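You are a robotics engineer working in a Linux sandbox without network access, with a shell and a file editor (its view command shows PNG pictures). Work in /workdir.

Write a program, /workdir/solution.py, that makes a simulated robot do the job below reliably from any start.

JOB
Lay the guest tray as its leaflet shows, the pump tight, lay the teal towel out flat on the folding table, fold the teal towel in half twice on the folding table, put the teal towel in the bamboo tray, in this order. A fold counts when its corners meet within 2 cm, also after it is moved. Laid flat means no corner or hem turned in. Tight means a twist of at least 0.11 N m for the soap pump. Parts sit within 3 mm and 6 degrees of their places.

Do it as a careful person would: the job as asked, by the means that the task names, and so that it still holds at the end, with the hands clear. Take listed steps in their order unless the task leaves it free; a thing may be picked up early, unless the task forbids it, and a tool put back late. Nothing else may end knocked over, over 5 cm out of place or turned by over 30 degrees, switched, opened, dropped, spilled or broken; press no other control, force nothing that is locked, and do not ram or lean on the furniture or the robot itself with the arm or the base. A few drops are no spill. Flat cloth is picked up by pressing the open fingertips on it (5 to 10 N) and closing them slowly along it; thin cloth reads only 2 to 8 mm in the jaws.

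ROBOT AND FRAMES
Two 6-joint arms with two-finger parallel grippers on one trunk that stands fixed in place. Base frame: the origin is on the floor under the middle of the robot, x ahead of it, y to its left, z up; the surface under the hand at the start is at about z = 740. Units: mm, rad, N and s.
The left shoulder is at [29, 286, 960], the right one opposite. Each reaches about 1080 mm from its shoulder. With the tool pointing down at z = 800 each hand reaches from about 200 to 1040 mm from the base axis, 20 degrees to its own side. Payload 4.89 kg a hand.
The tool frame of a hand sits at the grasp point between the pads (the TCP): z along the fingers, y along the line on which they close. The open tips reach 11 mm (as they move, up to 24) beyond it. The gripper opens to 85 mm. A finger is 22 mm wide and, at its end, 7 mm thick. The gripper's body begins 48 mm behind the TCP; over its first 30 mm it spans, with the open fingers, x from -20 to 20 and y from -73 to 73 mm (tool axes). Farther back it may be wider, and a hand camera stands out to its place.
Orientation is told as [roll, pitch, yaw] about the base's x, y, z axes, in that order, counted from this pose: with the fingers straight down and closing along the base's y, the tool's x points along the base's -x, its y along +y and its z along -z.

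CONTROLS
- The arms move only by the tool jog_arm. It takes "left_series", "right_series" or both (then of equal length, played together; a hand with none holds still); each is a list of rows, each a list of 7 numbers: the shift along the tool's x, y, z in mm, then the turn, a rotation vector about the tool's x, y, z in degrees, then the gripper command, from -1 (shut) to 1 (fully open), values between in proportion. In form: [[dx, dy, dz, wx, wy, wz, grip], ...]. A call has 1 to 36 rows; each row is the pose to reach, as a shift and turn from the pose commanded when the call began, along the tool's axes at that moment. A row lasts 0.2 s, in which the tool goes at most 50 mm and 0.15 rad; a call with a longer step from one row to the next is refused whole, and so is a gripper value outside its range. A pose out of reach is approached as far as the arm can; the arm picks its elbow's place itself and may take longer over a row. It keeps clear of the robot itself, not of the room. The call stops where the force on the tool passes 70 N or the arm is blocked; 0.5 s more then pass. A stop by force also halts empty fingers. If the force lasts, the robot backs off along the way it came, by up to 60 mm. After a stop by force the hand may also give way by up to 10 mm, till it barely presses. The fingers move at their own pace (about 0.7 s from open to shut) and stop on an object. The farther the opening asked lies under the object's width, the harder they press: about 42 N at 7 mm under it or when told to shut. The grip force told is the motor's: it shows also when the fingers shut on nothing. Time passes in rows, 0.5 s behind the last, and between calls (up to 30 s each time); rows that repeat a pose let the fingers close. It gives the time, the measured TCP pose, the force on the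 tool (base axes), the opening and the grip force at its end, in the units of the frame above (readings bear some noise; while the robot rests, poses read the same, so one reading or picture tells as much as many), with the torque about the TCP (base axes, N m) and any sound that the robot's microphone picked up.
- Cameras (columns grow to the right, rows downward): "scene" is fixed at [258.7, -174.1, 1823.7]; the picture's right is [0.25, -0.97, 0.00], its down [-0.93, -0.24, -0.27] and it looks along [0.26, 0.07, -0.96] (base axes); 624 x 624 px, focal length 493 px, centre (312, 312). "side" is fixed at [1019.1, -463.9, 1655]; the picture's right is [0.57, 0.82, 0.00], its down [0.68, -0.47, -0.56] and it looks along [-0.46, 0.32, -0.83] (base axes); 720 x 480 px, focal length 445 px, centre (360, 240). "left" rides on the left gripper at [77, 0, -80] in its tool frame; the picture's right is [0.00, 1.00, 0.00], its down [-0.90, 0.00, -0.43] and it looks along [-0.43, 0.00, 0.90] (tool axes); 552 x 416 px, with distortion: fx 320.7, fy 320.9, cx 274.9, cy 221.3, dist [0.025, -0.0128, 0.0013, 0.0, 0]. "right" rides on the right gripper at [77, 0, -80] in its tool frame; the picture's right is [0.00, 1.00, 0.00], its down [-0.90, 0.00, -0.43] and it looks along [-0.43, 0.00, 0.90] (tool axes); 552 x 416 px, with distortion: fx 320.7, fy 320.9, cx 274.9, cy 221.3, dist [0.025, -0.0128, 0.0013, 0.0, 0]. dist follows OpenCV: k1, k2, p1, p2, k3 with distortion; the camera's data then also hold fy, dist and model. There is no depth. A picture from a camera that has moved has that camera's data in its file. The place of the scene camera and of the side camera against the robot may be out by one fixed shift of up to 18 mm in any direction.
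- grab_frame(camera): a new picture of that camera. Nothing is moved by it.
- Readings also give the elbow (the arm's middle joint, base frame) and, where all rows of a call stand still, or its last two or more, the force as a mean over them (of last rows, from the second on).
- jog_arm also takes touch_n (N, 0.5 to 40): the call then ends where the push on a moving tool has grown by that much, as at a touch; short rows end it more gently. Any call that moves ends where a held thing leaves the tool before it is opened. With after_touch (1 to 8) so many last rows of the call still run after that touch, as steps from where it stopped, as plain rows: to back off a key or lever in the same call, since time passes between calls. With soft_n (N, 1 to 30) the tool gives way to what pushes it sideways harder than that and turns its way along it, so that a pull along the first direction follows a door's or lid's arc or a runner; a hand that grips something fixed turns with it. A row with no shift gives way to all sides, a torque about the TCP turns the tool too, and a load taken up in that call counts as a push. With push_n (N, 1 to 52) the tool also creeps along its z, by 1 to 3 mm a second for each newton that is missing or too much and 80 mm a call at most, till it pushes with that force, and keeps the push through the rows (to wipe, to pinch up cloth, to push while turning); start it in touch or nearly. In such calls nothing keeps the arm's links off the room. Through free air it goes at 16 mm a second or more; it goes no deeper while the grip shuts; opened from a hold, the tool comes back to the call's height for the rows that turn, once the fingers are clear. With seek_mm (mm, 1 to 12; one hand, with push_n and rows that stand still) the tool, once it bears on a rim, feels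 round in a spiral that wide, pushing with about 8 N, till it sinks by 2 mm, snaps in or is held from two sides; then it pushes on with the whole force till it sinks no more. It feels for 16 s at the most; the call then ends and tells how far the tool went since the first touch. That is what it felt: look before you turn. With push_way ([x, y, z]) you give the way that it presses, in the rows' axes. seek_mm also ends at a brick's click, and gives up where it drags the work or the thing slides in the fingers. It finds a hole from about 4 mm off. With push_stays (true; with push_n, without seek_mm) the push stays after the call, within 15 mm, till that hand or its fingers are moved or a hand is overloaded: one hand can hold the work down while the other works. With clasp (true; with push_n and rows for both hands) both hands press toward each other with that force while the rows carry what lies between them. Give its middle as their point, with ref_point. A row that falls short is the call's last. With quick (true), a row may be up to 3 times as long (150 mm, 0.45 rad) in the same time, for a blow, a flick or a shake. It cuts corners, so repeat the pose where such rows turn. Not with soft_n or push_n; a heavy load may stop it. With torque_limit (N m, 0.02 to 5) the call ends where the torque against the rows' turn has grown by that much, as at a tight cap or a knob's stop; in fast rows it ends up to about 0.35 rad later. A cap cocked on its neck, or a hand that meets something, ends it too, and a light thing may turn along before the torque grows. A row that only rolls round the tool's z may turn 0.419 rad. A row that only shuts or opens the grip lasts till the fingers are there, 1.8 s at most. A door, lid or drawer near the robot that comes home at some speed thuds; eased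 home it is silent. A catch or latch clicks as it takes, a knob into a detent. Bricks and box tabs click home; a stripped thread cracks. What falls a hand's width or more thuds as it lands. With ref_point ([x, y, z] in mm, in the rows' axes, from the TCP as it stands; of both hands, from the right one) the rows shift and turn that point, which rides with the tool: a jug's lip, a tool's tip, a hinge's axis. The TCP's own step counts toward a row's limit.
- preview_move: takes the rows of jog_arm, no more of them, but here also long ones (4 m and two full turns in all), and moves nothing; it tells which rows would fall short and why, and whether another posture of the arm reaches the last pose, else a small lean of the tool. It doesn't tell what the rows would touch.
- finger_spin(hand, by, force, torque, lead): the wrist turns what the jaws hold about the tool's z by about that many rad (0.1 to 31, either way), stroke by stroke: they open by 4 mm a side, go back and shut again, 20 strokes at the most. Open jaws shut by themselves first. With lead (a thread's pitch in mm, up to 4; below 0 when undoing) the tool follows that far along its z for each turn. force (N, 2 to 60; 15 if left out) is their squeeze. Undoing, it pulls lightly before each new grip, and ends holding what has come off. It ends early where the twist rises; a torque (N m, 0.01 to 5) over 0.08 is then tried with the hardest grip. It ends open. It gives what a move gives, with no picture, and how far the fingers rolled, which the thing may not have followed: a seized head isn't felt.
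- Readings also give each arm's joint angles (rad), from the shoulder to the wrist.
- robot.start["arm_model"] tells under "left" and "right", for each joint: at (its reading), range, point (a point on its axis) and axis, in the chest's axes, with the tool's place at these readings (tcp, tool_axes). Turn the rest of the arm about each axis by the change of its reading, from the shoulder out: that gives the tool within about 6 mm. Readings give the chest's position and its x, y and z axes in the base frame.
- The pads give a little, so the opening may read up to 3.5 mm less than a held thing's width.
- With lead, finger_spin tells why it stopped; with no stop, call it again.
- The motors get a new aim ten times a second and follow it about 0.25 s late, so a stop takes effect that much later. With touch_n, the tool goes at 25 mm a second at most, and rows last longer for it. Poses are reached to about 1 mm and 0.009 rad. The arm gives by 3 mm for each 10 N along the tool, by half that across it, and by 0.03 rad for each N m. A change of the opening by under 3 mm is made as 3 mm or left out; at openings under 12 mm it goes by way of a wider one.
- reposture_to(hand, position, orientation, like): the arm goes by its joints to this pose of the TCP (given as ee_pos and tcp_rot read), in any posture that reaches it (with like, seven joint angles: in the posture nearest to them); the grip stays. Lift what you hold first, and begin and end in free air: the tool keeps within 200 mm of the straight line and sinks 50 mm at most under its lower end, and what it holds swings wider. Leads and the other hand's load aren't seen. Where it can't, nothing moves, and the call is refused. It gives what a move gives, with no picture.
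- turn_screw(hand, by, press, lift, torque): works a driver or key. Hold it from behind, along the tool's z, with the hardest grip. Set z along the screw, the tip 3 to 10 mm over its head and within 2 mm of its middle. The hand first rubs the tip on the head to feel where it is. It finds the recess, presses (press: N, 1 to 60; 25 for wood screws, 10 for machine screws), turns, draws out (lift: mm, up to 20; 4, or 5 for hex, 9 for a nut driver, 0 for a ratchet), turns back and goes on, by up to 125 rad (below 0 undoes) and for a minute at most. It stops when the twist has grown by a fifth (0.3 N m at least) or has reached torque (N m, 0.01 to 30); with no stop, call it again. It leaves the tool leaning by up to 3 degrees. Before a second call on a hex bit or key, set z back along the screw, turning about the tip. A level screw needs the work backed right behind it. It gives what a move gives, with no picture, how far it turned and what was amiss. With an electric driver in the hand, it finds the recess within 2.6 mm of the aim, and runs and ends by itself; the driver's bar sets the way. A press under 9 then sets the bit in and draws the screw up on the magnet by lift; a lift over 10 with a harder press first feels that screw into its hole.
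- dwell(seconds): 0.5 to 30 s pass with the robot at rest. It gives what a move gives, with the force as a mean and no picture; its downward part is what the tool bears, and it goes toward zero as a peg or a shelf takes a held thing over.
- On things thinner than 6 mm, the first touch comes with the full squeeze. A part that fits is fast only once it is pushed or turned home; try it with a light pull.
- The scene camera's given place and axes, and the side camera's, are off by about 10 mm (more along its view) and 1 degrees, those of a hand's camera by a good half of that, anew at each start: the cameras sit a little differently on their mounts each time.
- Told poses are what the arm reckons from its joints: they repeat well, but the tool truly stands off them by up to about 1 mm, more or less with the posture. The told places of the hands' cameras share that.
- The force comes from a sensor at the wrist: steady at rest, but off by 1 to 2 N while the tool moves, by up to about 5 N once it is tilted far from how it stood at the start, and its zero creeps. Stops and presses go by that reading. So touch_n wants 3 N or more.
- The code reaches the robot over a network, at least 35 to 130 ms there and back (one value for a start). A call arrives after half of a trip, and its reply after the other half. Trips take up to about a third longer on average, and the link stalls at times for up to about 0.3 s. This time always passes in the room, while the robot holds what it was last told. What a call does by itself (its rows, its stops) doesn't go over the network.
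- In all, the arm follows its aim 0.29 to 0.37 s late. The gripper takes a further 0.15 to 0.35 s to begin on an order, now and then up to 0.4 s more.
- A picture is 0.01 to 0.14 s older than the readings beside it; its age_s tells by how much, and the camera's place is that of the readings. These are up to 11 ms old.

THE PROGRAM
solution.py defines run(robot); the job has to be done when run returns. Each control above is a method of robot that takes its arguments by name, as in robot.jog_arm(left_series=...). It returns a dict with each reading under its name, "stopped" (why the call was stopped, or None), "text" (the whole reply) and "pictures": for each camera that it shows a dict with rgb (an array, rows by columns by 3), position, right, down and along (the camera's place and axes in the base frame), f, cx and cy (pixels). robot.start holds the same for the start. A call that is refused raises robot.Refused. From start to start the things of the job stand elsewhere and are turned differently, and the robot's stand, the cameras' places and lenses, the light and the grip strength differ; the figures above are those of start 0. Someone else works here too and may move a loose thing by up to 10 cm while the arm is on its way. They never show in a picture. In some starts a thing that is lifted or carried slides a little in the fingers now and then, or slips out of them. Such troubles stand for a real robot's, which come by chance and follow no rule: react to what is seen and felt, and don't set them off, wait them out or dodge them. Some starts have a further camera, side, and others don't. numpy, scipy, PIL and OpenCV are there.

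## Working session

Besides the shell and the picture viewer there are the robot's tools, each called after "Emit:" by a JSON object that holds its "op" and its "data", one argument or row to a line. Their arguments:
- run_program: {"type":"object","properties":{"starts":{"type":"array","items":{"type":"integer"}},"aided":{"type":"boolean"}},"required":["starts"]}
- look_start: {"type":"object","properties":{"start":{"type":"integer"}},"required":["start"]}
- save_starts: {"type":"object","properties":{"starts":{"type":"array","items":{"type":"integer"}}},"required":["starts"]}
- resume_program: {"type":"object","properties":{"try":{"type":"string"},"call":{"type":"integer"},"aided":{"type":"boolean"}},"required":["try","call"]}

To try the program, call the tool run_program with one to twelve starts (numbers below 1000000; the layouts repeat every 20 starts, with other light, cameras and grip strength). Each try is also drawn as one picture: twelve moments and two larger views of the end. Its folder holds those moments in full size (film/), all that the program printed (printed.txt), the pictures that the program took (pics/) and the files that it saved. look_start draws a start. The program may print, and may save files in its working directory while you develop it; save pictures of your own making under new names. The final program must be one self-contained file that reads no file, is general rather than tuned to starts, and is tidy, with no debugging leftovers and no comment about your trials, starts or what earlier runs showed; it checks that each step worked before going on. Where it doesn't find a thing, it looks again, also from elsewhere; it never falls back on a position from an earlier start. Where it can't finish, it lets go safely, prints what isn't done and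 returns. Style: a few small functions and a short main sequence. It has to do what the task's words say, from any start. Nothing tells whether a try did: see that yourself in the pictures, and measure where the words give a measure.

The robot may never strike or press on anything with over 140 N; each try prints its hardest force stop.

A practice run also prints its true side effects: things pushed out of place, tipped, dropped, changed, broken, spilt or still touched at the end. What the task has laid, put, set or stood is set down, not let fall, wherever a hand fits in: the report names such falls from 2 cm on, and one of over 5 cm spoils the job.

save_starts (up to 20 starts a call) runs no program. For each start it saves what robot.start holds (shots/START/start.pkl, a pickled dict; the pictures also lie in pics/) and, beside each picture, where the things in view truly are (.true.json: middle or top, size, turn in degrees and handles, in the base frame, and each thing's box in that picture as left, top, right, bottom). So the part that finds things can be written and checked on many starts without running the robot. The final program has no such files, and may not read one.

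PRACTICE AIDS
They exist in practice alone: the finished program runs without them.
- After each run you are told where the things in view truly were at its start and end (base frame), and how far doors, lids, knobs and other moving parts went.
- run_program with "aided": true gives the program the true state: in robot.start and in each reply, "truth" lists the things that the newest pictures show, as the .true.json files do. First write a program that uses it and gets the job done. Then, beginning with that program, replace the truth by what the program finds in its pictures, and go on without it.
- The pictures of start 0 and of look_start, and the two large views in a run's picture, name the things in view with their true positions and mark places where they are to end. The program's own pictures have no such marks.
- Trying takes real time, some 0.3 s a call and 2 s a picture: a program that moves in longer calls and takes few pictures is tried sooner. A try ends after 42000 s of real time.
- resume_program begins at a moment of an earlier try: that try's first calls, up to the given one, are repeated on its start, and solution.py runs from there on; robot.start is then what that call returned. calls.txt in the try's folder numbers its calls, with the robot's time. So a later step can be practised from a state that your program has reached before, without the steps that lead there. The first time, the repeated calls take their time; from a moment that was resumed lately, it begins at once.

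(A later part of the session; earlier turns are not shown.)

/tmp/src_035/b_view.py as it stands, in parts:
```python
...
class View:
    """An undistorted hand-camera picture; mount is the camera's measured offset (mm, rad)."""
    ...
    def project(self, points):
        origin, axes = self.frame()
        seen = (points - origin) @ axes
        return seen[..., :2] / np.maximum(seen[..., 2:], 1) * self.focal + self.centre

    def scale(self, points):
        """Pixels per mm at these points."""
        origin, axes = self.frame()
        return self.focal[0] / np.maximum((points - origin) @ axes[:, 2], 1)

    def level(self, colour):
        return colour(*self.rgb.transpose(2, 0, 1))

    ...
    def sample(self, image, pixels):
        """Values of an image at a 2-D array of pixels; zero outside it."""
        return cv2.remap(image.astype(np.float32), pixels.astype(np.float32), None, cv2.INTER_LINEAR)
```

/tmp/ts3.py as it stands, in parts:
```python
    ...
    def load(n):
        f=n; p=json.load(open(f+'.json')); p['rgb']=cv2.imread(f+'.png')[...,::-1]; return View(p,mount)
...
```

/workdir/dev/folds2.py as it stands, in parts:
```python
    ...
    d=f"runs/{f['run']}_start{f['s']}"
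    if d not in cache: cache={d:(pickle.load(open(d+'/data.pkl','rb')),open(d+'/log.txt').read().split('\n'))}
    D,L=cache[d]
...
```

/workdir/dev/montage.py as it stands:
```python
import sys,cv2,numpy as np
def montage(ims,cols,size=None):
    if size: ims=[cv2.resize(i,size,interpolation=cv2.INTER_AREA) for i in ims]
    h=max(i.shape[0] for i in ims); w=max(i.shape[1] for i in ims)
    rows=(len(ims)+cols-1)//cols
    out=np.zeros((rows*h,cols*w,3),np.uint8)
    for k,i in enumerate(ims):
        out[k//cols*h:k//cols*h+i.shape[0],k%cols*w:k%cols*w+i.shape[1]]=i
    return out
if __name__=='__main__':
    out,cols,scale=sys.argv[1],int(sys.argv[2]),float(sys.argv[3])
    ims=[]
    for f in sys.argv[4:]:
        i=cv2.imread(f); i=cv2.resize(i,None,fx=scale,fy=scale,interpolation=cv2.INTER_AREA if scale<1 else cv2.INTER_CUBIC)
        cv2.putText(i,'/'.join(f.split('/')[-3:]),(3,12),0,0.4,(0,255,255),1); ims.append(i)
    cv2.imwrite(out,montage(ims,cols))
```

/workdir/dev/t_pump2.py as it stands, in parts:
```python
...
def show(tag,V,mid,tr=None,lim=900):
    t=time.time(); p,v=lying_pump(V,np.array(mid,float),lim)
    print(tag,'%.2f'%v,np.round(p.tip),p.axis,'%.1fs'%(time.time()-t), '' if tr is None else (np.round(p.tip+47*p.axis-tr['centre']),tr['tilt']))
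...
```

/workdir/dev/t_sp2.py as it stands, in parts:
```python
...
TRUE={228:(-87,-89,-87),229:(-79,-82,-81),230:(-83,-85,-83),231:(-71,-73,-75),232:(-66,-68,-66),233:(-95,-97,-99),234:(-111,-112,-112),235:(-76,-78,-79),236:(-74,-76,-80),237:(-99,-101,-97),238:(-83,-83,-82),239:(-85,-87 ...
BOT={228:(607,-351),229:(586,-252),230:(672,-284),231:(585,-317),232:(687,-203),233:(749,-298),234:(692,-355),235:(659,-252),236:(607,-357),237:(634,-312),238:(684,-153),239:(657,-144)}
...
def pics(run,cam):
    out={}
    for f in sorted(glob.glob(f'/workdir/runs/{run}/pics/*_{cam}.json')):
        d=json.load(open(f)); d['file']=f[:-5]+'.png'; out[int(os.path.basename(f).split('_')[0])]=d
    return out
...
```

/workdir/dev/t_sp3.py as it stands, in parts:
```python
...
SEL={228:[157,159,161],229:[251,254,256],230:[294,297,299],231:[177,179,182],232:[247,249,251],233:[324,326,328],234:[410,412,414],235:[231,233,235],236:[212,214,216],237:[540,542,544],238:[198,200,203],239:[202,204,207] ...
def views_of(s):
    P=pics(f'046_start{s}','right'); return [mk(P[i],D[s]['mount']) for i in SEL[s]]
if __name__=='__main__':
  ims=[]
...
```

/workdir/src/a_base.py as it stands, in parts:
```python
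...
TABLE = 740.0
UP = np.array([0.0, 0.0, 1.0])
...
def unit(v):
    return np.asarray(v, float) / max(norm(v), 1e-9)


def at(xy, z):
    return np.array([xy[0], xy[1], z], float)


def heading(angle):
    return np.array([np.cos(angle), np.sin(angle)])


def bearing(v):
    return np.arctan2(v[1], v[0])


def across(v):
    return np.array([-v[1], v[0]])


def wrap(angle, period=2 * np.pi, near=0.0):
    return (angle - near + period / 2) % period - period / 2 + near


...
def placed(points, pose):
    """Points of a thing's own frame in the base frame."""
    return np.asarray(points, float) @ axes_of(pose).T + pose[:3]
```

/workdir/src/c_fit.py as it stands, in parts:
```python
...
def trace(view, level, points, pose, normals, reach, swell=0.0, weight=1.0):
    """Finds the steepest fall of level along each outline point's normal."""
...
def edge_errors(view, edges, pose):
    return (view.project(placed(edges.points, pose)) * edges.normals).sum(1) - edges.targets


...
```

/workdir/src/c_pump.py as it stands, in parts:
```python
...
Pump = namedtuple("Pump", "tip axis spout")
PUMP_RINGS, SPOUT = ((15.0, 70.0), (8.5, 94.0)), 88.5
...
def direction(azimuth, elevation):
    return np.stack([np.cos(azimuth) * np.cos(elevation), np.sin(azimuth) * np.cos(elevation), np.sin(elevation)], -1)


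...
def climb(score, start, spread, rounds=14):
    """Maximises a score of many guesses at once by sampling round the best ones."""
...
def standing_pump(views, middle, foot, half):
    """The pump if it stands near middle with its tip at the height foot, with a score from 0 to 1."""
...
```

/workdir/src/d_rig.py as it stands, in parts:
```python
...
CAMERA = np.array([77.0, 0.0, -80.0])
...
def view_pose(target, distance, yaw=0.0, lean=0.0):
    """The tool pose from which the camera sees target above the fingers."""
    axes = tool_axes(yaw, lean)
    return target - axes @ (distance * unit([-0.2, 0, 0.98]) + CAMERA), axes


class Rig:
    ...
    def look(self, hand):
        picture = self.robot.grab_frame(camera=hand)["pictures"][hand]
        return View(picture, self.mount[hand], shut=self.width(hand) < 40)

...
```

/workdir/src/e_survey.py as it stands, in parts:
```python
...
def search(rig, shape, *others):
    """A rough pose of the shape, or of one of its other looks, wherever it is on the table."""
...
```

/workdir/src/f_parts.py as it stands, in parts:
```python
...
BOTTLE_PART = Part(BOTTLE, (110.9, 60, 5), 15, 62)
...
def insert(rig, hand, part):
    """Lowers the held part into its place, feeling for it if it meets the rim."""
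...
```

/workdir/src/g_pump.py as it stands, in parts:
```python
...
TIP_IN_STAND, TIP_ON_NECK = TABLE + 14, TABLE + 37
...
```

View /workdir/view/m.png

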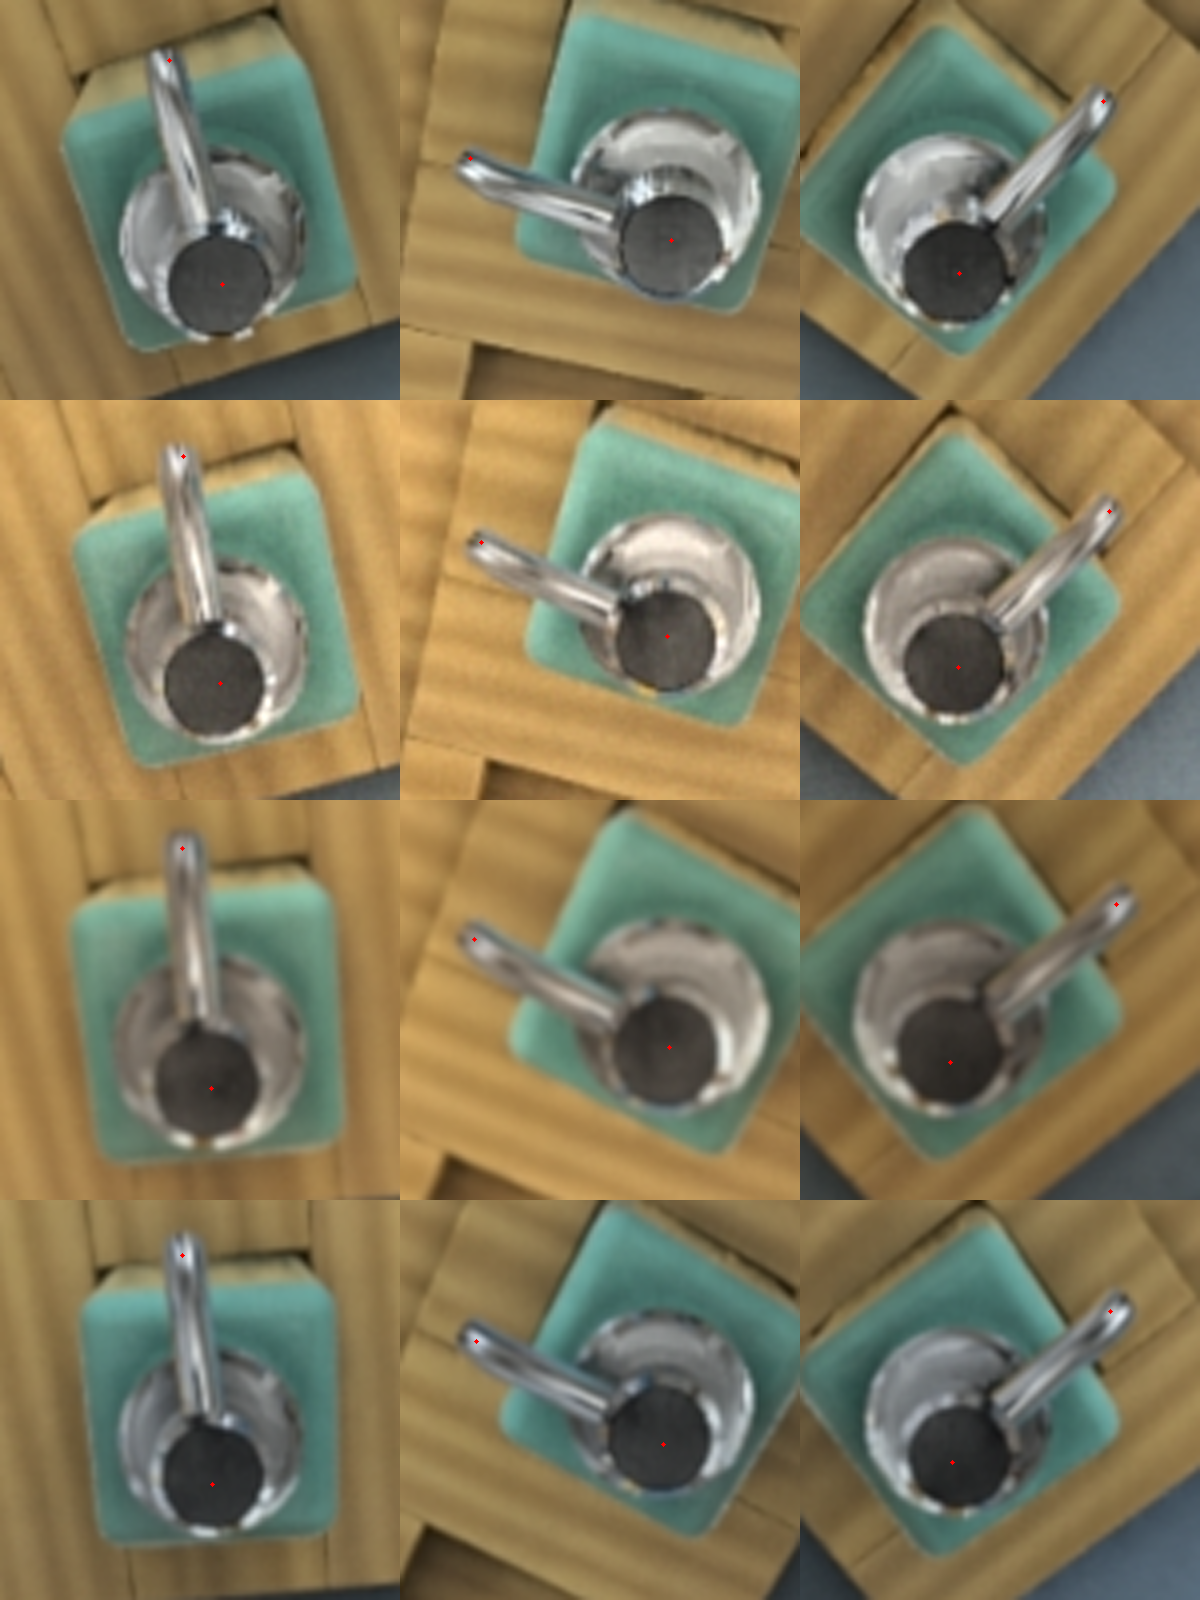

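```bash
cd /workdir/dev; cat > t_sp4.py <<'EOF'
from t_sp3 import *
def trace_loop(view, level, loop, pose, reach):
    pixels = view.project(placed(loop, pose))
    normals = np.array([unit(across(d)) for d in np.roll(pixels, 1, 0) - np.roll(pixels, -1, 0)])
    normals *= np.sign((normals * (pixels - pixels.mean(0))).sum())
    return trace(view, level, loop, pose, normals, reach)
def circle(radius,z): return np.array([at(radius * heading(a), z) for a in np.arange(24) * np.pi / 12])
def fine(view,pump,R=8.5,W=2.8,outs=np.arange(20,31.),lv=lambda r,g,b:b-0.5*(r+g)*0.9,show=None):
    out=np.r_[outs,outs[::-1]]
    spout=np.c_[out,np.repeat([W,-W],len(outs)),SPOUT-0.3*(out-13)]
    pose=np.r_[pump.tip,bearing(pump.spout)]; free=np.array([1,1,0,0.03])
    for reach in (3,2,2):
        edges=[trace_loop(view,-view.rgb[...,1],circle(R,94),pose,reach),trace_loop(view,view.level(lv),spout,pose,reach)]
        err=lambda x: np.concatenate([edge_errors(view,e,pose+x*free)*e.weights for e in edges]+[0.05*x])
        pose=pose+least_squares(err,np.zeros(4),loss='cauchy',f_scale=0.5).x*free
    if show is not None: show.append((pose,edges))
    return pose[3]
if __name__=='__main__':
  PP={}
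  for s in SEL:
    V=views_of(s)
    fits=[standing_pump(V,np.array(BOT[s],float),TIP_ON_NECK+l,8) for l in (-5,2)]
    PP[s]=(V,max(fits,key=lambda f:f[1])[0])
  for name,k in dict(base={},blue=dict(lv=lambda r,g,b:b),bmr=dict(lv=lambda r,g,b:b-r),logs=dict(lv=lambda r,g,b:100*np.log((b+5)/(g+5))),sat=dict(lv=lambda r,g,b:150*np.min([r,g,b],0)/(np.max([r,g,b],0)+5))).items():
    E=[];M=[]
    for s,(V,p) in PP.items():
        sh=[]
        E.append([wrap(np.degrees(fine(v,p,show=sh,**k))+90-TRUE[s][2],360) for v in V])
        M+= [[np.median(edge_errors(v,e,po)[e.weights>0])/v.scale(po[:3]+90*UP) if e.weights.any() else np.nan for e in ed]+[ (e.weights>0).mean() for e in ed] for v,(po,ed) in zip(V,sh)]
    E=np.array(E); print(name,'per view mean',E.mean(0).round(2),'sd',E.std(0).round(2),'mean of views',E.mean(1).round(1),E.mean(1).std().round(2),'median',np.median(E,1).std().round(2),np.nanmean(M,0).round(2))
EOF
python3 t_sp4.py
```

```text
base per view mean [ 1.42  0.77 -0.27] sd [1.22 1.88 1.17] mean of views [ 0.2  0.8  1.2  1.2 -0.4  1.3  0.9  1.4  0.1  0.5  0.7 -0.2] 0.58 median 0.87 [ 0.12 -0.04  0.59  0.69]
blue per view mean [1.77 1.31 0.89] sd [2.41 2.74 2.02] mean of views [ 1.   1.6  2.5  1.8  0.7  1.   0.   3.4  4.5 -1.3  1.8 -1. ] 1.61 median 1.6 [0.13 0.08 0.58 0.5 ]
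bmr per view mean [ 1.48  1.41 -2.35] sd [1.22 1.72 6.39] mean of views [ 0.2  1.   1.2  1.3 -0.5  1.3  1.   1.4 -6.   0.4  1.  -0.2] 1.96 median 0.97 [ 0.14 -0.06  0.59  0.67]
logs per view mean [0.95 0.82 0.57] sd [1.69 1.66 0.83] mean of views [-1.2  1.6  1.3  1.3  0.7  1.5  1.2  1.1  0.4  0.6  0.9 -0.2] 0.76 median 1.04 [ 0.15 -0.12  0.59  0.73]
sat per view mean [ 0.83  0.89 -0.19] sd [2.23 1.44 1.58] mean of views [-1.5  1.1  1.6  1.4 -0.3  0.9  1.4  0.8  2.2 -0.9  0.8 -1.3] 1.16 median 1.34 [ 0.13 -0.01  0.59  0.81]
```

```bash
cd /workdir/dev; cat > t_sp5.py <<'EOF'
from t_sp4 import *
import re
def joint(views,pump,lv=lambda r,g,b:b-0.45*(r+g),show=None):
    out=np.r_[20:31,30:19:-1]
    spout=np.c_[out,np.repeat([2.8,-2.8],11),SPOUT-0.3*(out-13)]
    pose=np.r_[pump.tip,bearing(pump.spout)]; free=np.array([1,1,1,0.03])
    for reach in (3,2,2):
        edges=[(v,e) for v in views for e in (trace_loop(v,-v.rgb[...,1],circle(8.4,94),pose,reach),trace_loop(v,v.level(lv),spout,pose,reach))]
        err=lambda x: np.concatenate([edge_errors(v,e,pose+x*free)*e.weights for v,e in edges]+[0.05*x])
        pose=pose+least_squares(err,np.zeros(4),loss='cauchy',f_scale=0.5).x*free
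    if show is not None: show.append((pose,[round(float(np.mean([(e.weights>0).mean() for v,e in edges[k::2]])),2) for k in (0,1)]))
    return pose[3]
if __name__=='__main__':
  E=[]
  for s in SEL:
    V=views_of(s)
    p=max([standing_pump(V,np.array(BOT[s],float),TIP_ON_NECK+l,8) for l in (-5,2)],key=lambda f:f[1])[0]
    sh=[];E.append(wrap(np.degrees(joint(V,p,show=sh))+90-TRUE[s][2],360)); print(s,round(E[-1],1),np.round(sh[0][0][:3]-p.tip,1),sh[0][1])
  print(np.mean(E),np.std(E))
  ims=[]
  for d in sorted(glob.glob('/workdir/runs/04[034]_start*')):
    run=d.split('/')[-1]; L=open(d+'/log.txt').read()
    x=re.findall(r'calibration right \S+ (\[.*?\])',L); mount=np.array(eval(x[-1]))/[1,1,1,1e3,1e3,1e3]
    calls={int(l.split()[0]):float(l.split()[1]) for l in open(d+'/calls.txt') if 'grab_frame' in l}
    lines=L.split('\n'); tray=None; last=None; tr=None
    for l in lines:
        m=re.match(r'\s*([\d.]+) tray (\[.*?\]) ',l)
        if m: tray=np.array(eval(m[2]))
        m=re.search(r'pump \[.*?\] yaw (\S+)',l)
        if m: tr=float(m[1])
        m=re.match(r'\s*([\d.]+) on bottle \[.*?\] (\S+) (\S+)',l)
        if m: last=(float(m[1]),tray.copy(),float(m[2]),tr)
    if not last: continue
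    ids=[i for i,t in calls.items() if t<last[0]+1.0][-3:]
    P=pics(run,'right'); 
    if not all(i in P for i in ids): print(run,'left camera'); P=pics(run,'left'); x=re.findall(r'calibration left \S+ (\[.*?\])',L); mount=np.array(eval(x[-1]))/[1,1,1,1e3,1e3,1e3]
    try: V=[mk(P[i],mount) for i in ids]
    except KeyError: print('mixed'); continue
    place=placed(BOTTLE_PART.place,last[1])
    p,val=max([standing_pump(V,place,TIP_ON_NECK+l,8) for l in (-5,2)],key=lambda f:f[1])
    sh=[]; j=joint(V,p,show=sh); per=[fine(v,p) for v in V]
    c=bearing(p.spout)
    print(run,'%.2f coarse %.1f joint %.1f'%(val,last[2],last[2]+np.degrees(wrap(j-c))),'per',np.round(last[2]+np.degrees(wrap(np.array(per)-c)),1),'true vs bottle',last[3],np.round(sh[0][0][:3]-p.tip,1),sh[0][1])
    v=V[0]; cc=v.project(p.tip+85*UP+10*p.spout).astype(int); r=45; im=v.rgb.astype(np.uint8)[...,::-1].copy()
    ims.append(cv2.resize(im[cc[1]-r:cc[1]+r,cc[0]-r:cc[0]+r],(160,160),interpolation=cv2.INTER_CUBIC))
  cv2.imwrite('/workdir/view/m.png',montage(ims,8))
EOF
python3 t_sp5.py
```

```text
228 1.1 [-1.2  0.1  1.7] [0.62, 0.76]
229 1.9 [-0.8  0.1  2.8] [0.61, 0.83]
230 2.2 [-1.1  0.5  2.5] [0.65, 0.73]
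231 2.6 [-1.   0.6  3.2] [0.58, 0.68]
232 0.2 [-1.4  0.2  0. ] [0.69, 0.83]
233 1.8 [-1.3  0.8  3.1] [0.51, 0.73]
234 1.2 [-0.3 -0.4  3.7] [0.51, 0.65]
235 -0.5 [-1.8 -0.2  1.7] [0.61, 0.8]
236 -2.0 [-0.7 -1.6  0.9] [0.65, 0.76]
237 -0.6 [-0.2 -0.1  3.6] [0.43, 0.58]
238 0.7 [-1.3  0.5  1.9] [0.58, 0.8]
239 -0.4 [-0.1  0.3  2.7] [0.47, 0.55]
0.6811767918803776 1.3198346301844368
040_start200 left camera
mixed
040_start201 left camera
mixed
040_start202 left camera
mixed
040_start203 left camera
mixed
040_start204 left camera
mixed
040_start205 left camera
mixed
040_start206 left camera
mixed
040_start207 left camera
mixed
040_start208 left camera
mixed
040_start209 left camera
mixed
040_start210 left camera
mixed
040_start216 left camera
mixed
043_start1001 left camera
mixed
043_start138 left camera
mixed
043_start172 left camera
mixed
043_start186 left camera
mixed
043_start191 left camera
mixed
043_start193 left camera
mixed
043_start194 left camera
mixed
043_start195 left camera
mixed
043_start197 left camera
mixed
043_start198 left camera
mixed
043_start199 left camera
mixed
043_start4 left camera
mixed
044_start0 left camera
mixed
044_start1001 left camera
mixed
044_start1002 left camera
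mixed
044_start1003 left camera
mixed
044_start1005 left camera
mixed
044_start1011 left camera
mixed
044_start1013 left camera
mixed
044_start1015 left camera
mixed
044_start14 left camera
mixed
044_start4 left camera
mixed
044_start6 left camera
mixed
044_start9 left camera
mixedTraceback (most recent call last):
  File "/workdir/dev/t_sp5.py", line 46, in <module>
    cv2.imwrite('/workdir/view/m.png',montage(ims,8))
                                      ~~~~~~~^^^^^^^
  File "/workdir/dev/montage.py", line 4, in montage
    h=max(i.shape[0] for i in ims); w=max(i.shape[1] for i in ims)
ValueError: max() iterable argument is empty
```

View /workdir/view/m.png

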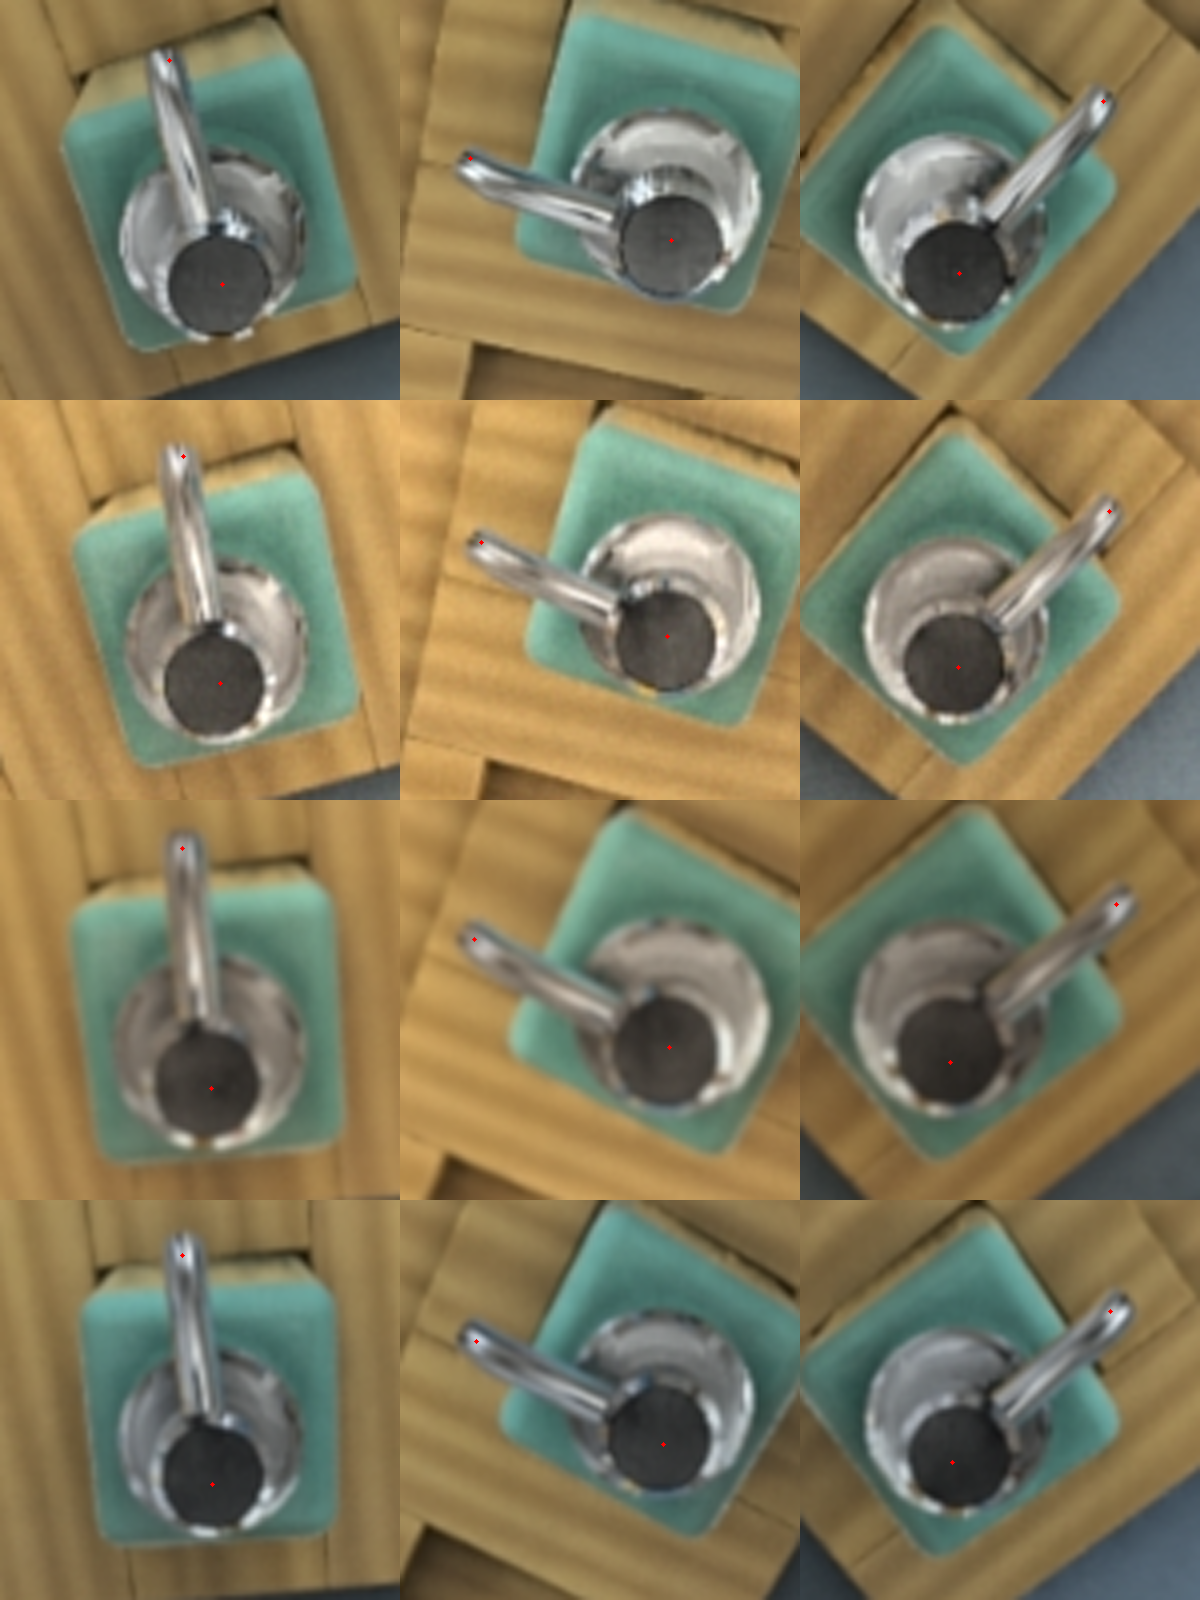

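```bash
cd /workdir/dev; cat > t_sp6.py <<'EOF'
from t_sp4 import *
import re
ims=[]; OUT=[]
for d in sorted(glob.glob('/workdir/runs/04[0134]_start*')):
    run=d.split('/')[-1]; L=open(d+'/log.txt').read()
    tray=None; last=None; tr=None
    for l in L.split('\n'):
        m=re.match(r'\s*([\d.]+) tray (\[.*?\]) ',l)
        if m: tray=np.array(eval(m[2]))
        m=re.search(r'pump \[.*?\] yaw (\S+)',l)
        if m: tr=float(m[1])
        m=re.match(r'\s*([\d.]+) on bottle \[.*?\] (\S+) (\S+)',l)
        if m: last=(float(m[1]),tray.copy(),float(m[2]),tr)
    if not last: continue
    place=placed(BOTTLE_PART.place,last[1]); tgt=at(place,TABLE+110); V=None
    for cam in ('right','left'):
        x=re.findall(r'calibration %s \S+ (\[.*?\])'%cam,L); mount=np.array(eval(x[-1]))/[1,1,1,1e3,1e3,1e3]
        P=pics(run,cam); ids=sorted(P)
        ok=lambda i,y: norm(np.array(P[i]['position'])-view_pose(tgt,200,y)[0]-view_pose(tgt,200,y)[1]@CAMERA)<8
        tri=[ids[k:k+3] for k in range(len(ids)-2) if all(ok(i,y) for i,y in zip(ids[k:k+3],(0,-1,1)))]
        if tri: V=[mk(P[i],mount) for i in tri[-1]]; break
    if V is None: print(run,'none'); continue
    p,val=max([standing_pump(V,place,TIP_ON_NECK+l,8) for l in (-5,2)],key=lambda f:f[1])
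    sh=[]; per=[fine(v,p,show=sh) for v in V]
    c=bearing(p.spout); e=last[2]+np.degrees(wrap(np.array(per)-c))
    OUT.append((run,V,p,last))
    print(run,cam,'%.2f coarse %.1f fine %.1f'%(val,last[2],e.mean()),'per',np.round(e,1),'true vs bottle',last[3],[round(float(np.mean([(ed[k].weights>0).mean() for _,ed in sh])),2) for k in (0,1)])
    v=V[0]; cc=v.project(p.tip+85*UP+10*p.spout).astype(int); r=45; im=v.rgb.astype(np.uint8)[...,::-1].copy()
    ims.append(cv2.resize(im[cc[1]-r:cc[1]+r,cc[0]-r:cc[0]+r],(140,140),interpolation=cv2.INTER_CUBIC))
cv2.imwrite('/workdir/view/m.png',montage(ims,9))
EOF
python3 t_sp6.py
```

```text
040_start200 right 0.52 coarse -3.0 fine -6.0 per [-35.5  -9.9  27.4] true vs bottle None [0.57, 0.29]
040_start201 right 0.58 coarse -16.6 fine -18.1 per [-17.7 -18.2 -18.3] true vs bottle None [0.53, 0.58]
040_start202 right 0.56 coarse -3.5 fine -4.1 per [-3.  -5.2 -4.1] true vs bottle None [0.58, 0.71]
040_start203 right 0.58 coarse 4.7 fine 1.7 per [-0.4  3.9  1.6] true vs bottle None [0.58, 0.7]
040_start204 right 0.52 coarse -0.9 fine -3.1 per [-2.8 -2.7 -3.6] true vs bottle None [0.5, 0.71]
040_start205 right 0.49 coarse 1.1 fine 1.0 per [ 2.8 -1.9  2.1] true vs bottle None [0.64, 0.82]
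040_start206 right 0.48 coarse -13.1 fine -12.1 per [-11.8 -10.8 -13.6] true vs bottle None [0.6, 0.7]
040_start207 right 0.54 coarse -1.2 fine -2.9 per [-0.2 -4.3 -4.1] true vs bottle None [0.54, 0.58]
040_start208 right 0.56 coarse -1.2 fine -1.6 per [ 0.7  1.4 -6.8] true vs bottle None [0.53, 0.73]
040_start209 right 0.54 coarse -1.0 fine -3.8 per [-2.1 -5.4 -4. ] true vs bottle None [0.6, 0.8]
040_start210 right 0.51 coarse -2.3 fine -2.9 per [-2.8 -1.7 -4.1] true vs bottle None [0.56, 0.74]
040_start216 right 0.51 coarse -1.9 fine -2.5 per [-1.3 -3.4 -2.7] true vs bottle None [0.65, 0.73]
041_start160 right 0.51 coarse -2.0 fine -3.2 per [-4.7 -2.8 -2.1] true vs bottle 1.0 [0.61, 0.71]
041_start161 right 0.54 coarse 3.6 fine 0.2 per [ 1.7 -1.  -0.2] true vs bottle 2.0 [0.64, 0.77]
041_start163 right 0.60 coarse -3.0 fine -6.1 per [-6.2 -4.5 -7.6] true vs bottle 0.0 [0.67, 0.73]
041_start166 right 0.55 coarse -0.5 fine -1.4 per [-2.8 -2.1  0.5] true vs bottle 2.0 [0.64, 0.77]
041_start167 right 0.55 coarse 0.1 fine -0.6 per [-1.1 -0.5 -0.1] true vs bottle 3.0 [0.62, 0.79]
041_start169 right 0.52 coarse -2.5 fine -3.8 per [-3.2 -2.7 -5.5] true vs bottle -3.0 [0.67, 0.77]
041_start172 right 0.52 coarse 2.9 fine 0.7 per [-1.   0.8  2.4] true vs bottle 3.0 [0.61, 0.8]
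041_start173 right 0.54 coarse 1.9 fine 0.4 per [ 2.1 -1.9  0.9] true vs bottle 3.0 [0.58, 0.83]
041_start174 right 0.61 coarse -0.5 fine -3.6 per [-3.8 -1.9 -4.9] true vs bottle 2.0 [0.6, 0.7]
041_start177 right 0.51 coarse 1.9 fine 1.5 per [0.7 2.2 1.4] true vs bottle 6.0 [0.57, 0.79]
041_start179 right 0.57 coarse -0.1 fine -3.2 per [-2.1 -4.2 -3.4] true vs bottle -1.0 [0.68, 0.79]
043_start1001 right 0.61 coarse -2.4 fine -5.1 per [-5.2 -3.9 -6.1] true vs bottle 0.0 [0.65, 0.82]
043_start138 right 0.55 coarse -4.2 fine -3.9 per [-4.9 -4.5 -2.4] true vs bottle 0.0 [0.61, 0.82]
043_start172 right 0.51 coarse -0.2 fine -1.5 per [-1.6 -1.6 -1.2] true vs bottle 1.0 [0.53, 0.64]
043_start186 right 0.53 coarse 3.0 fine 1.9 per [2.2 2.8 0.6] true vs bottle 1.0 [0.68, 0.74]
043_start191 right 0.59 coarse 0.4 fine 0.6 per [ 0.8  2.  -1. ] true vs bottle 0.0 [0.62, 0.79]
043_start193 right 0.57 coarse 0.9 fine 0.5 per [ 0.6  1.3 -0.5] true vs bottle 1.0 [0.57, 0.67]
043_start194 right 0.55 coarse -0.6 fine -2.3 per [-1.  -0.2 -5.8] true vs bottle 1.0 [0.46, 0.56]
043_start195 right 0.58 coarse 2.5 fine 1.2 per [1.8 1.1 0.7] true vs bottle 2.0 [0.62, 0.85]
043_start197 right 0.57 coarse -2.8 fine -3.8 per [-5.7 -2.7 -2.8] true vs bottle -1.0 [0.51, 0.56]
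043_start198 right 0.52 coarse -2.4 fine -2.9 per [-2.1 -2.1 -4.4] true vs bottle -2.0 [0.56, 0.61]
043_start199 right 0.51 coarse 4.2 fine 1.5 per [2.  2.2 0.3] true vs bottle 2.0 [0.64, 0.71]
043_start4 right 0.56 coarse -2.8 fine -3.7 per [-3.6 -2.9 -4.4] true vs bottle -2.0 [0.57, 0.67]
044_start0 right 0.61 coarse -0.2 fine -0.4 per [ 1.  -2.5  0.4] true vs bottle 2.0 [0.61, 0.67]
044_start1001 right 0.59 coarse 0.3 fine 0.4 per [0.1 0.9 0.2] true vs bottle 4.0 [0.62, 0.83]
044_start1002 right 0.57 coarse 3.6 fine 2.3 per [-0.9  5.9  1.9] true vs bottle 5.0 [0.5, 0.65]
044_start1003 right 0.57 coarse 1.7 fine 1.5 per [3.5 0.8 0.4] true vs bottle 5.0 [0.61, 0.8]
044_start1005 right 0.47 coarse -2.1 fine -3.1 per [-2.7 -2.7 -3.9] true vs bottle -3.0 [0.56, 0.68]
044_start1011 right 0.53 coarse 3.3 fine 12.5 per [ 0.9  4.1 32.4] true vs bottle 3.0 [0.51, 0.45]
044_start1013 right 0.55 coarse 4.6 fine 5.5 per [5.5 7.1 3.8] true vs bottle 5.0 [0.68, 0.82]
044_start1015 right 0.52 coarse -2.6 fine -4.6 per [-4.  -2.2 -7.6] true vs bottle -1.0 [0.71, 0.76]
044_start14 right 0.52 coarse 0.9 fine -1.0 per [-0.7  0.5 -2.7] true vs bottle 4.0 [0.58, 0.7]
044_start4 right 0.53 coarse 0.2 fine -0.6 per [ 0.2 -0.3 -1.8] true vs bottle 1.0 [0.56, 0.7]
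044_start6 right 0.53 coarse -0.4 fine -3.5 per [-2.8 -4.9 -2.7] true vs bottle -3.0 [0.61, 0.8]
044_start9 right 0.50 coarse 0.6 fine 2.0 per [0.6 2.5 2.9] true vs bottle 4.0 [0.47, 0.67]
```

View /workdir/view/m.png

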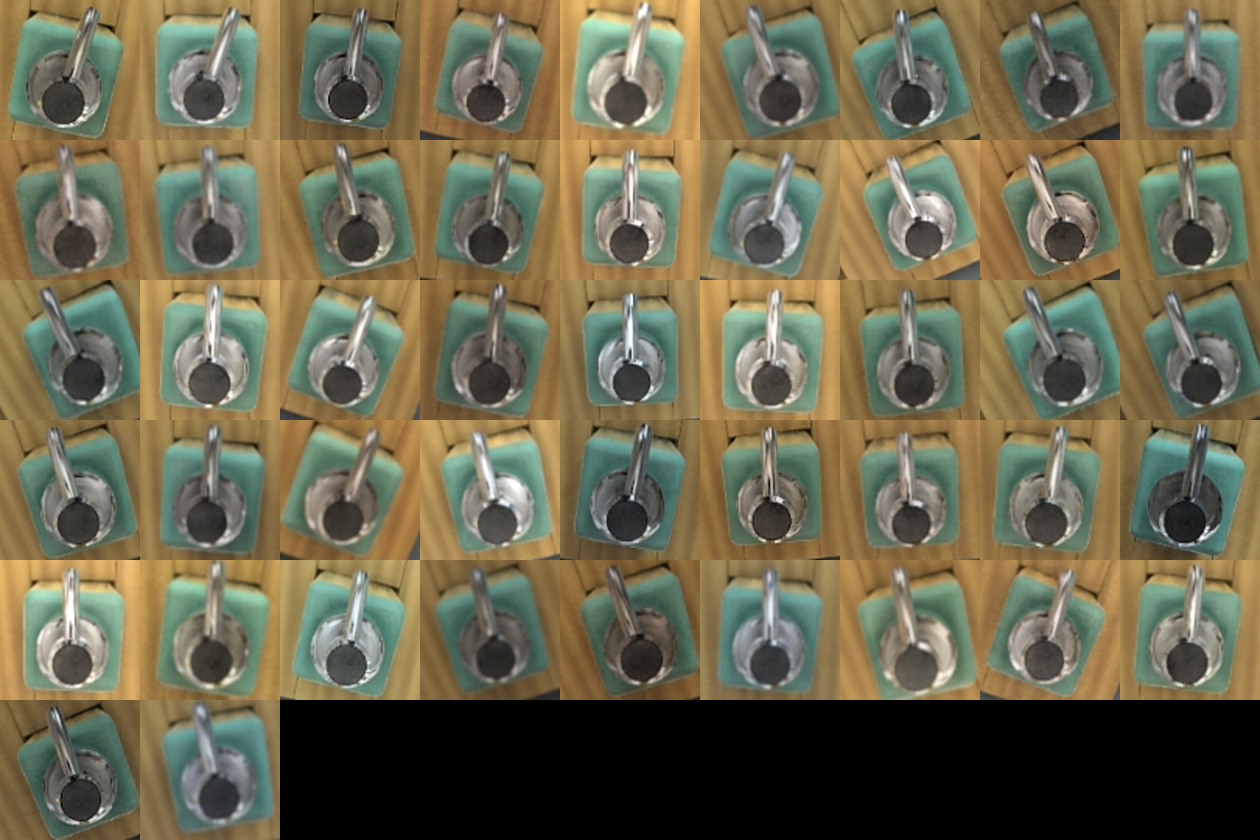

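```bash
cd /workdir/dev; cat >> t_sp6.py <<'EOF'
def pack(V): return [(v.told,v.mount,v.focal,v.centre,v.rgb.astype(np.float16),v.clear) for v in V]
data=[(run,pack(V),tuple(p),None) for run,V,p,last in OUT]
for s in SEL:
    V=views_of(s); p=max([standing_pump(V,np.array(BOT[s],float),TIP_ON_NECK+l,8) for l in (-5,2)],key=lambda f:f[1])[0]
    data.append((s,pack(V),tuple(p),TRUE[s][2]))
pickle.dump(data,open('/tmp/spouts.pkl','wb'))
EOF
python3 t_sp6.py >/dev/null; cat > t_sp7.py <<'EOF'
from t_sp4 import *
def unpack(t):
    v=View.__new__(View); v.told,v.mount,v.focal,v.centre,rgb,v.clear=t; v.rgb=rgb.astype(np.float32); return v
DATA=[(n,[unpack(t) for t in V],Pump(*p),tr) for n,V,p,tr in pickle.load(open('/tmp/spouts.pkl','rb'))]
L=lambda x:np.log(x+8)
def fine2(view,pump,R=8.4,W=2.8,lo=20,hi=31,lv=lambda r,g,b:200*(L(b)-L((r+g)/2)),hv=lambda r,g,b:-60*L(g),fs=0.5,zh=94,prior=0.1,reaches=(3,2,2),dz=0):
    outs=np.arange(lo,hi,1.)
    out=np.r_[outs,outs[::-1]]
    spout=np.c_[out,np.repeat([W,-W],len(outs)),SPOUT+dz-0.3*(out-13)]
    pose=np.r_[pump.tip,bearing(pump.spout)]; free=np.array([1,1,0,0.03])
    lh,ls=view.level(hv),view.level(lv)
    for reach in reaches:
        edges=[trace_loop(view,lh,circle(R,zh),pose,reach),trace_loop(view,ls,spout,pose,reach)]
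        err=lambda x: np.concatenate([edge_errors(view,e,pose+x*free)*e.weights for e in edges]+[prior*x])
        pose=pose+least_squares(err,np.zeros(4),loss='cauchy',f_scale=fs).x*free
    return pose[3]
def test(name,f=fine2,**k):
    A=np.array([[np.degrees(wrap(f(v,p,**k)-bearing(p.spout))) for v in V] for n,V,p,tr in DATA])
    E=np.array([wrap(a.mean()+np.degrees(bearing(p.spout))+90-tr,360) for a,(n,V,p,tr) in zip(A,DATA) if tr is not None])
    dev=A-A.mean(1,keepdims=True)
    print('%-12s'%name,'err %.2f sd %.2f'%(E.mean(),E.std()),'view dev',dev.mean(0).round(1),dev.std(0).round(2),'max %.1f'%abs(dev).max(),'vs coarse %.2f sd %.2f'%(A.mean(),A.mean(1).std()))
    return A
if __name__=='__main__':
    test('base')
    test('fs1',fs=1); test('fs2',fs=2)
    test('lo23',lo=23); test('lo17',lo=17); test('hi29',hi=29)
    test('b/g',lv=lambda r,g,b:200*(L(b)-L(g)))
    test('lin',lv=lambda r,g,b:3*(b-0.45*(r+g)))
    test('hlin',hv=lambda r,g,b:-2*g)
    test('hmax',hv=lambda r,g,b:-60*L(np.max([r,g,b],0)))
    test('R8',R=8.0); test('R8.8',R=8.8); test('W2.5',W=2.5); test('W3.1',W=3.1)
    test('dz-2',dz=-2); test('dz2',dz=2)
EOF
python3 t_sp7.py
```

```text
base         err 0.68 sd 0.84 view dev [-0.   0.3 -0.2] [2.18 2.63 3.05] max 20.4 vs coarse -1.21 sd 3.05
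fs1          err 0.28 sd 1.25 view dev [-0.1  0.4 -0.3] [2.44 2.57 3.26] max 22.1 vs coarse -1.40 sd 3.17
fs2          err 0.44 sd 1.14 view dev [-0.3  0.8 -0.5] [2.29 2.55 3.45] max 23.3 vs coarse -1.51 sd 2.96
lo23         err 0.85 sd 0.97 view dev [-0.   0.5 -0.5] [3.12 2.34 4.16] max 21.6 vs coarse -1.32 sd 2.57
lo17         err 0.68 sd 0.81 view dev [ 0.8 -0.  -0.8] [4.49 1.29 4.19] max 33.6 vs coarse -0.91 sd 1.26
hi29         err 1.01 sd 1.18 view dev [-0.3  0.9 -0.6] [2.28 2.62 3.22] max 20.6 vs coarse -1.18 sd 2.92
b/g          err 0.91 sd 0.64 view dev [ 0.2  0.3 -0.4] [2.17 2.67 3.04] max 20.3 vs coarse -1.00 sd 3.07
lin          err 0.57 sd 0.83 view dev [ 0.3  0.4 -0.7] [2.61 1.77 3.82] max 21.2 vs coarse -1.14 sd 2.07
hlin         err 0.39 sd 0.68 view dev [-0.4  0.4 -0. ] [3.73 1.94 4.81] max 31.2 vs coarse -1.43 sd 1.65
hmax         err 0.84 sd 0.64 view dev [-0.1  0.3 -0.2] [2.2  2.23 2.76] max 19.3 vs coarse -1.21 sd 2.89
R8           err -0.35 sd 0.49 view dev [ 0.5  0.5 -1. ] [3.43 1.39 3.3 ] max 25.3 vs coarse -1.88 sd 1.84
R8.8         err 1.74 sd 1.54 view dev [-0.5  0.6 -0.1] [4.23 1.35 4.43] max 31.7 vs coarse -0.71 sd 1.28
W2.5         err 0.45 sd 0.88 view dev [-0.1  0.8 -0.7] [1.72 2.43 1.33] max 17.3 vs coarse -1.67 sd 2.56
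W3.1         err 0.49 sd 0.95 view dev [-0.1  0.6 -0.5] [3.02 1.25 2.96] max 21.3 vs coarse -1.37 sd 1.15
dz-2         err 0.28 sd 2.21 view dev [ 0.2  1.1 -1.3] [3.37 3.52 5.99] max 23.2 vs coarse -1.40 sd 4.13
dz2          err 0.46 sd 0.89 view dev [ 0.1 -0.2  0.1] [1.57 2.37 1.46] max 15.1 vs coarse -1.49 sd 2.66
```

```bash
cd /workdir/dev; cat > t_sp8.py <<'EOF'
from t_sp7 import *
def fine3(view,pump,R=8.2,d=0.8,W=2.8,e=0.8,lo=20,hi=31,k=2,dz=0,blur=0.6,sat=0.5,mix=1.0):
    red,green,blue=np.log(cv2.GaussianBlur(view.rgb,(0,0),blur)+8).transpose(2,0,1)
    rim=direction(np.arange(24)*np.pi/12,np.zeros(24)); out=np.arange(lo,hi)[:,None]
    chrome=blue-mix*green-(1-mix)*red
    def score(g):
        tip=np.insert(g[:,:2],2,pump.tip[2],axis=1)[:,None]
        way=direction(g[:,2:],0*g[:,2:]); side=np.cross(way,UP)
        head=tip+94*UP; sp=tip+out*way+(SPOUT+dz-0.3*(out-13))*UP
        S=lambda im,p:view.sample(im,view.project(p))
        a=np.tanh((S(green,head+(R+d)*rim)-S(green,head+(R-d)*rim))/sat).mean(1)
        b=sum(np.tanh(k*(S(chrome,sp+s*(W-e)*side)-S(chrome,sp+s*(W+e)*side))/sat).mean(1) for s in (-1,1))/2
        return a+b
    return climb(score,[*pump.tip[:2],bearing(pump.spout)],(1,1,0.06),6)[0][2]
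if __name__=='__main__':
    T=lambda n,**k:test(n,fine3,**k)
    T('base'); T('R7.8',R=7.8); T('R8.6',R=8.6); T('dz2',dz=2); T('dz4',dz=4); T('mix.5',mix=.5); T('sat.25',sat=.25); T('sat1',sat=1); T('d1.2',d=1.2,e=1.2); T('lo24',lo=24); T('lo16',lo=16); T('W2.4',W=2.4); T('W3.2',W=3.2)
EOF
python3 t_sp8.py
```

```text
base         err -0.66 sd 0.95 view dev [ 0.2  0.2 -0.4] [0.59 0.83 0.94] max 2.3 vs coarse -1.96 sd 1.99
R7.8         err -0.83 sd 0.69 view dev [-0.   1.1 -1.1] [0.17 0.18 0.18] max 1.5 vs coarse -2.03 sd 1.76
R8.6         err 0.72 sd 1.20 view dev [ 1.  -1.2  0.1] [1.25 1.77 1.52] max 3.9 vs coarse -1.21 sd 2.14
dz2          err -0.71 sd 0.86 view dev [ 0.1 -0.5  0.4] [0.56 0.81 0.95] max 3.1 vs coarse -1.98 sd 1.95
dz4          err -0.76 sd 0.77 view dev [ 0.1 -1.3  1.1] [0.51 0.79 0.94] max 3.9 vs coarse -2.01 sd 1.94
mix.5        err -0.66 sd 0.95 view dev [ 0.   0.1 -0.2] [0.59 0.85 0.97] max 2.2 vs coarse -2.07 sd 2.04
sat.25       err -0.86 sd 0.73 view dev [-0.1  1.1 -1. ] [0.42 0.61 0.78] max 1.9 vs coarse -2.19 sd 1.74
sat1         err -0.76 sd 0.97 view dev [ 0.2 -0.2 -0. ] [0.63 0.63 0.82] max 2.2 vs coarse -2.13 sd 2.14
d1.2         err -0.96 sd 0.70 view dev [-0.   1.1 -1. ] [0.24 0.26 0.26] max 1.6 vs coarse -2.18 sd 1.80
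lo24         err -0.51 sd 0.89 view dev [ 0.2  0.4 -0.7] [0.37 0.59 0.7 ] max 1.7 vs coarse -1.92 sd 1.88
lo16         err -0.79 sd 1.00 view dev [ 0.1  0.3 -0.5] [0.58 0.78 0.96] max 2.2 vs coarse -2.06 sd 1.95
W2.4         err -0.69 sd 0.98 view dev [ 0.2  0.1 -0.4] [0.56 0.84 0.96] max 2.3 vs coarse -1.98 sd 2.00
W3.2         err -0.64 sd 0.94 view dev [ 0.1  0.3 -0.4] [0.58 0.84 0.94] max 2.2 vs coarse -1.97 sd 1.97
```

```bash
cd /workdir/dev; cat > t_sp9.py <<'EOF'
from t_sp8 import *
T=lambda n,**k:test(n,fine3,**k)
for R in (7.4,7.6,7.8):
    A=T('R%.1f'%R,R=R,dz=3,d=1,e=1)
print([ (n,round(float(wrap(a.mean()+np.degrees(bearing(p.spout))+90-tr,360)),1)) for a,(n,V,p,tr) in zip(A,DATA) if tr is not None])
print(np.round(A.mean(1),1))
ims=[]
for k in (0,40,47,55):
  n,V,p,tr=DATA[k]
  for v,a in zip(V,A[k]):
    c=v.project(p.tip+88*UP+10*p.spout).astype(int); r=42; im=v.rgb.astype(np.uint8)[...,::-1].copy()
    im=cv2.resize(im[c[1]-r:c[1]+r,c[0]-r:c[0]+r],None,fx=4,fy=4,interpolation=cv2.INTER_CUBIC); ims.append(im)
cv2.imwrite('/workdir/view/m.png',montage(ims,6))
EOF
python3 t_sp9.py
```

```text
R7.4         err -0.84 sd 0.60 view dev [-0.1 -0.2  0.3] [0.21 0.23 0.22] max 0.9 vs coarse -2.12 sd 1.76
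R7.6         err -0.87 sd 0.58 view dev [-0.  -0.1  0.2] [0.19 0.21 0.19] max 0.7 vs coarse -2.11 sd 1.76
R7.8         err -0.90 sd 0.60 view dev [-0.  -0.1  0.1] [0.18 0.19 0.18] max 0.6 vs coarse -2.12 sd 1.76
[(228, -0.7), (229, -0.3), (230, -0.5), (231, -0.5), (232, -0.2), (233, -1.3), (234, -1.4), (235, -0.9), (236, -1.0), (237, -1.1), (238, -2.5), (239, -0.5)]
[-7.1 -2.7 -1.3 -4.5 -4.3 -1.4 -1.5 -2.4 -1.  -3.8 -2.9 -2.   0.3 -4.4
 -0.2 -0.7  0.3 -3.9 -2.4 -2.4 -0.4  1.  -3.9 -0.6  1.5 -1.7 -4.6 -2.2
 -2.9 -0.9 -3.4 -1.5 -2.6 -4.9 -2.7 -0.9  1.1 -0.9 -0.3 -3.9 -2.6 -1.7
 -2.   0.7 -2.3 -3.1  1.1 -3.7 -3.3 -3.5 -2.5 -0.2 -3.3 -3.4 -1.9 -5.
 -2.1 -2.5 -0.5]
```

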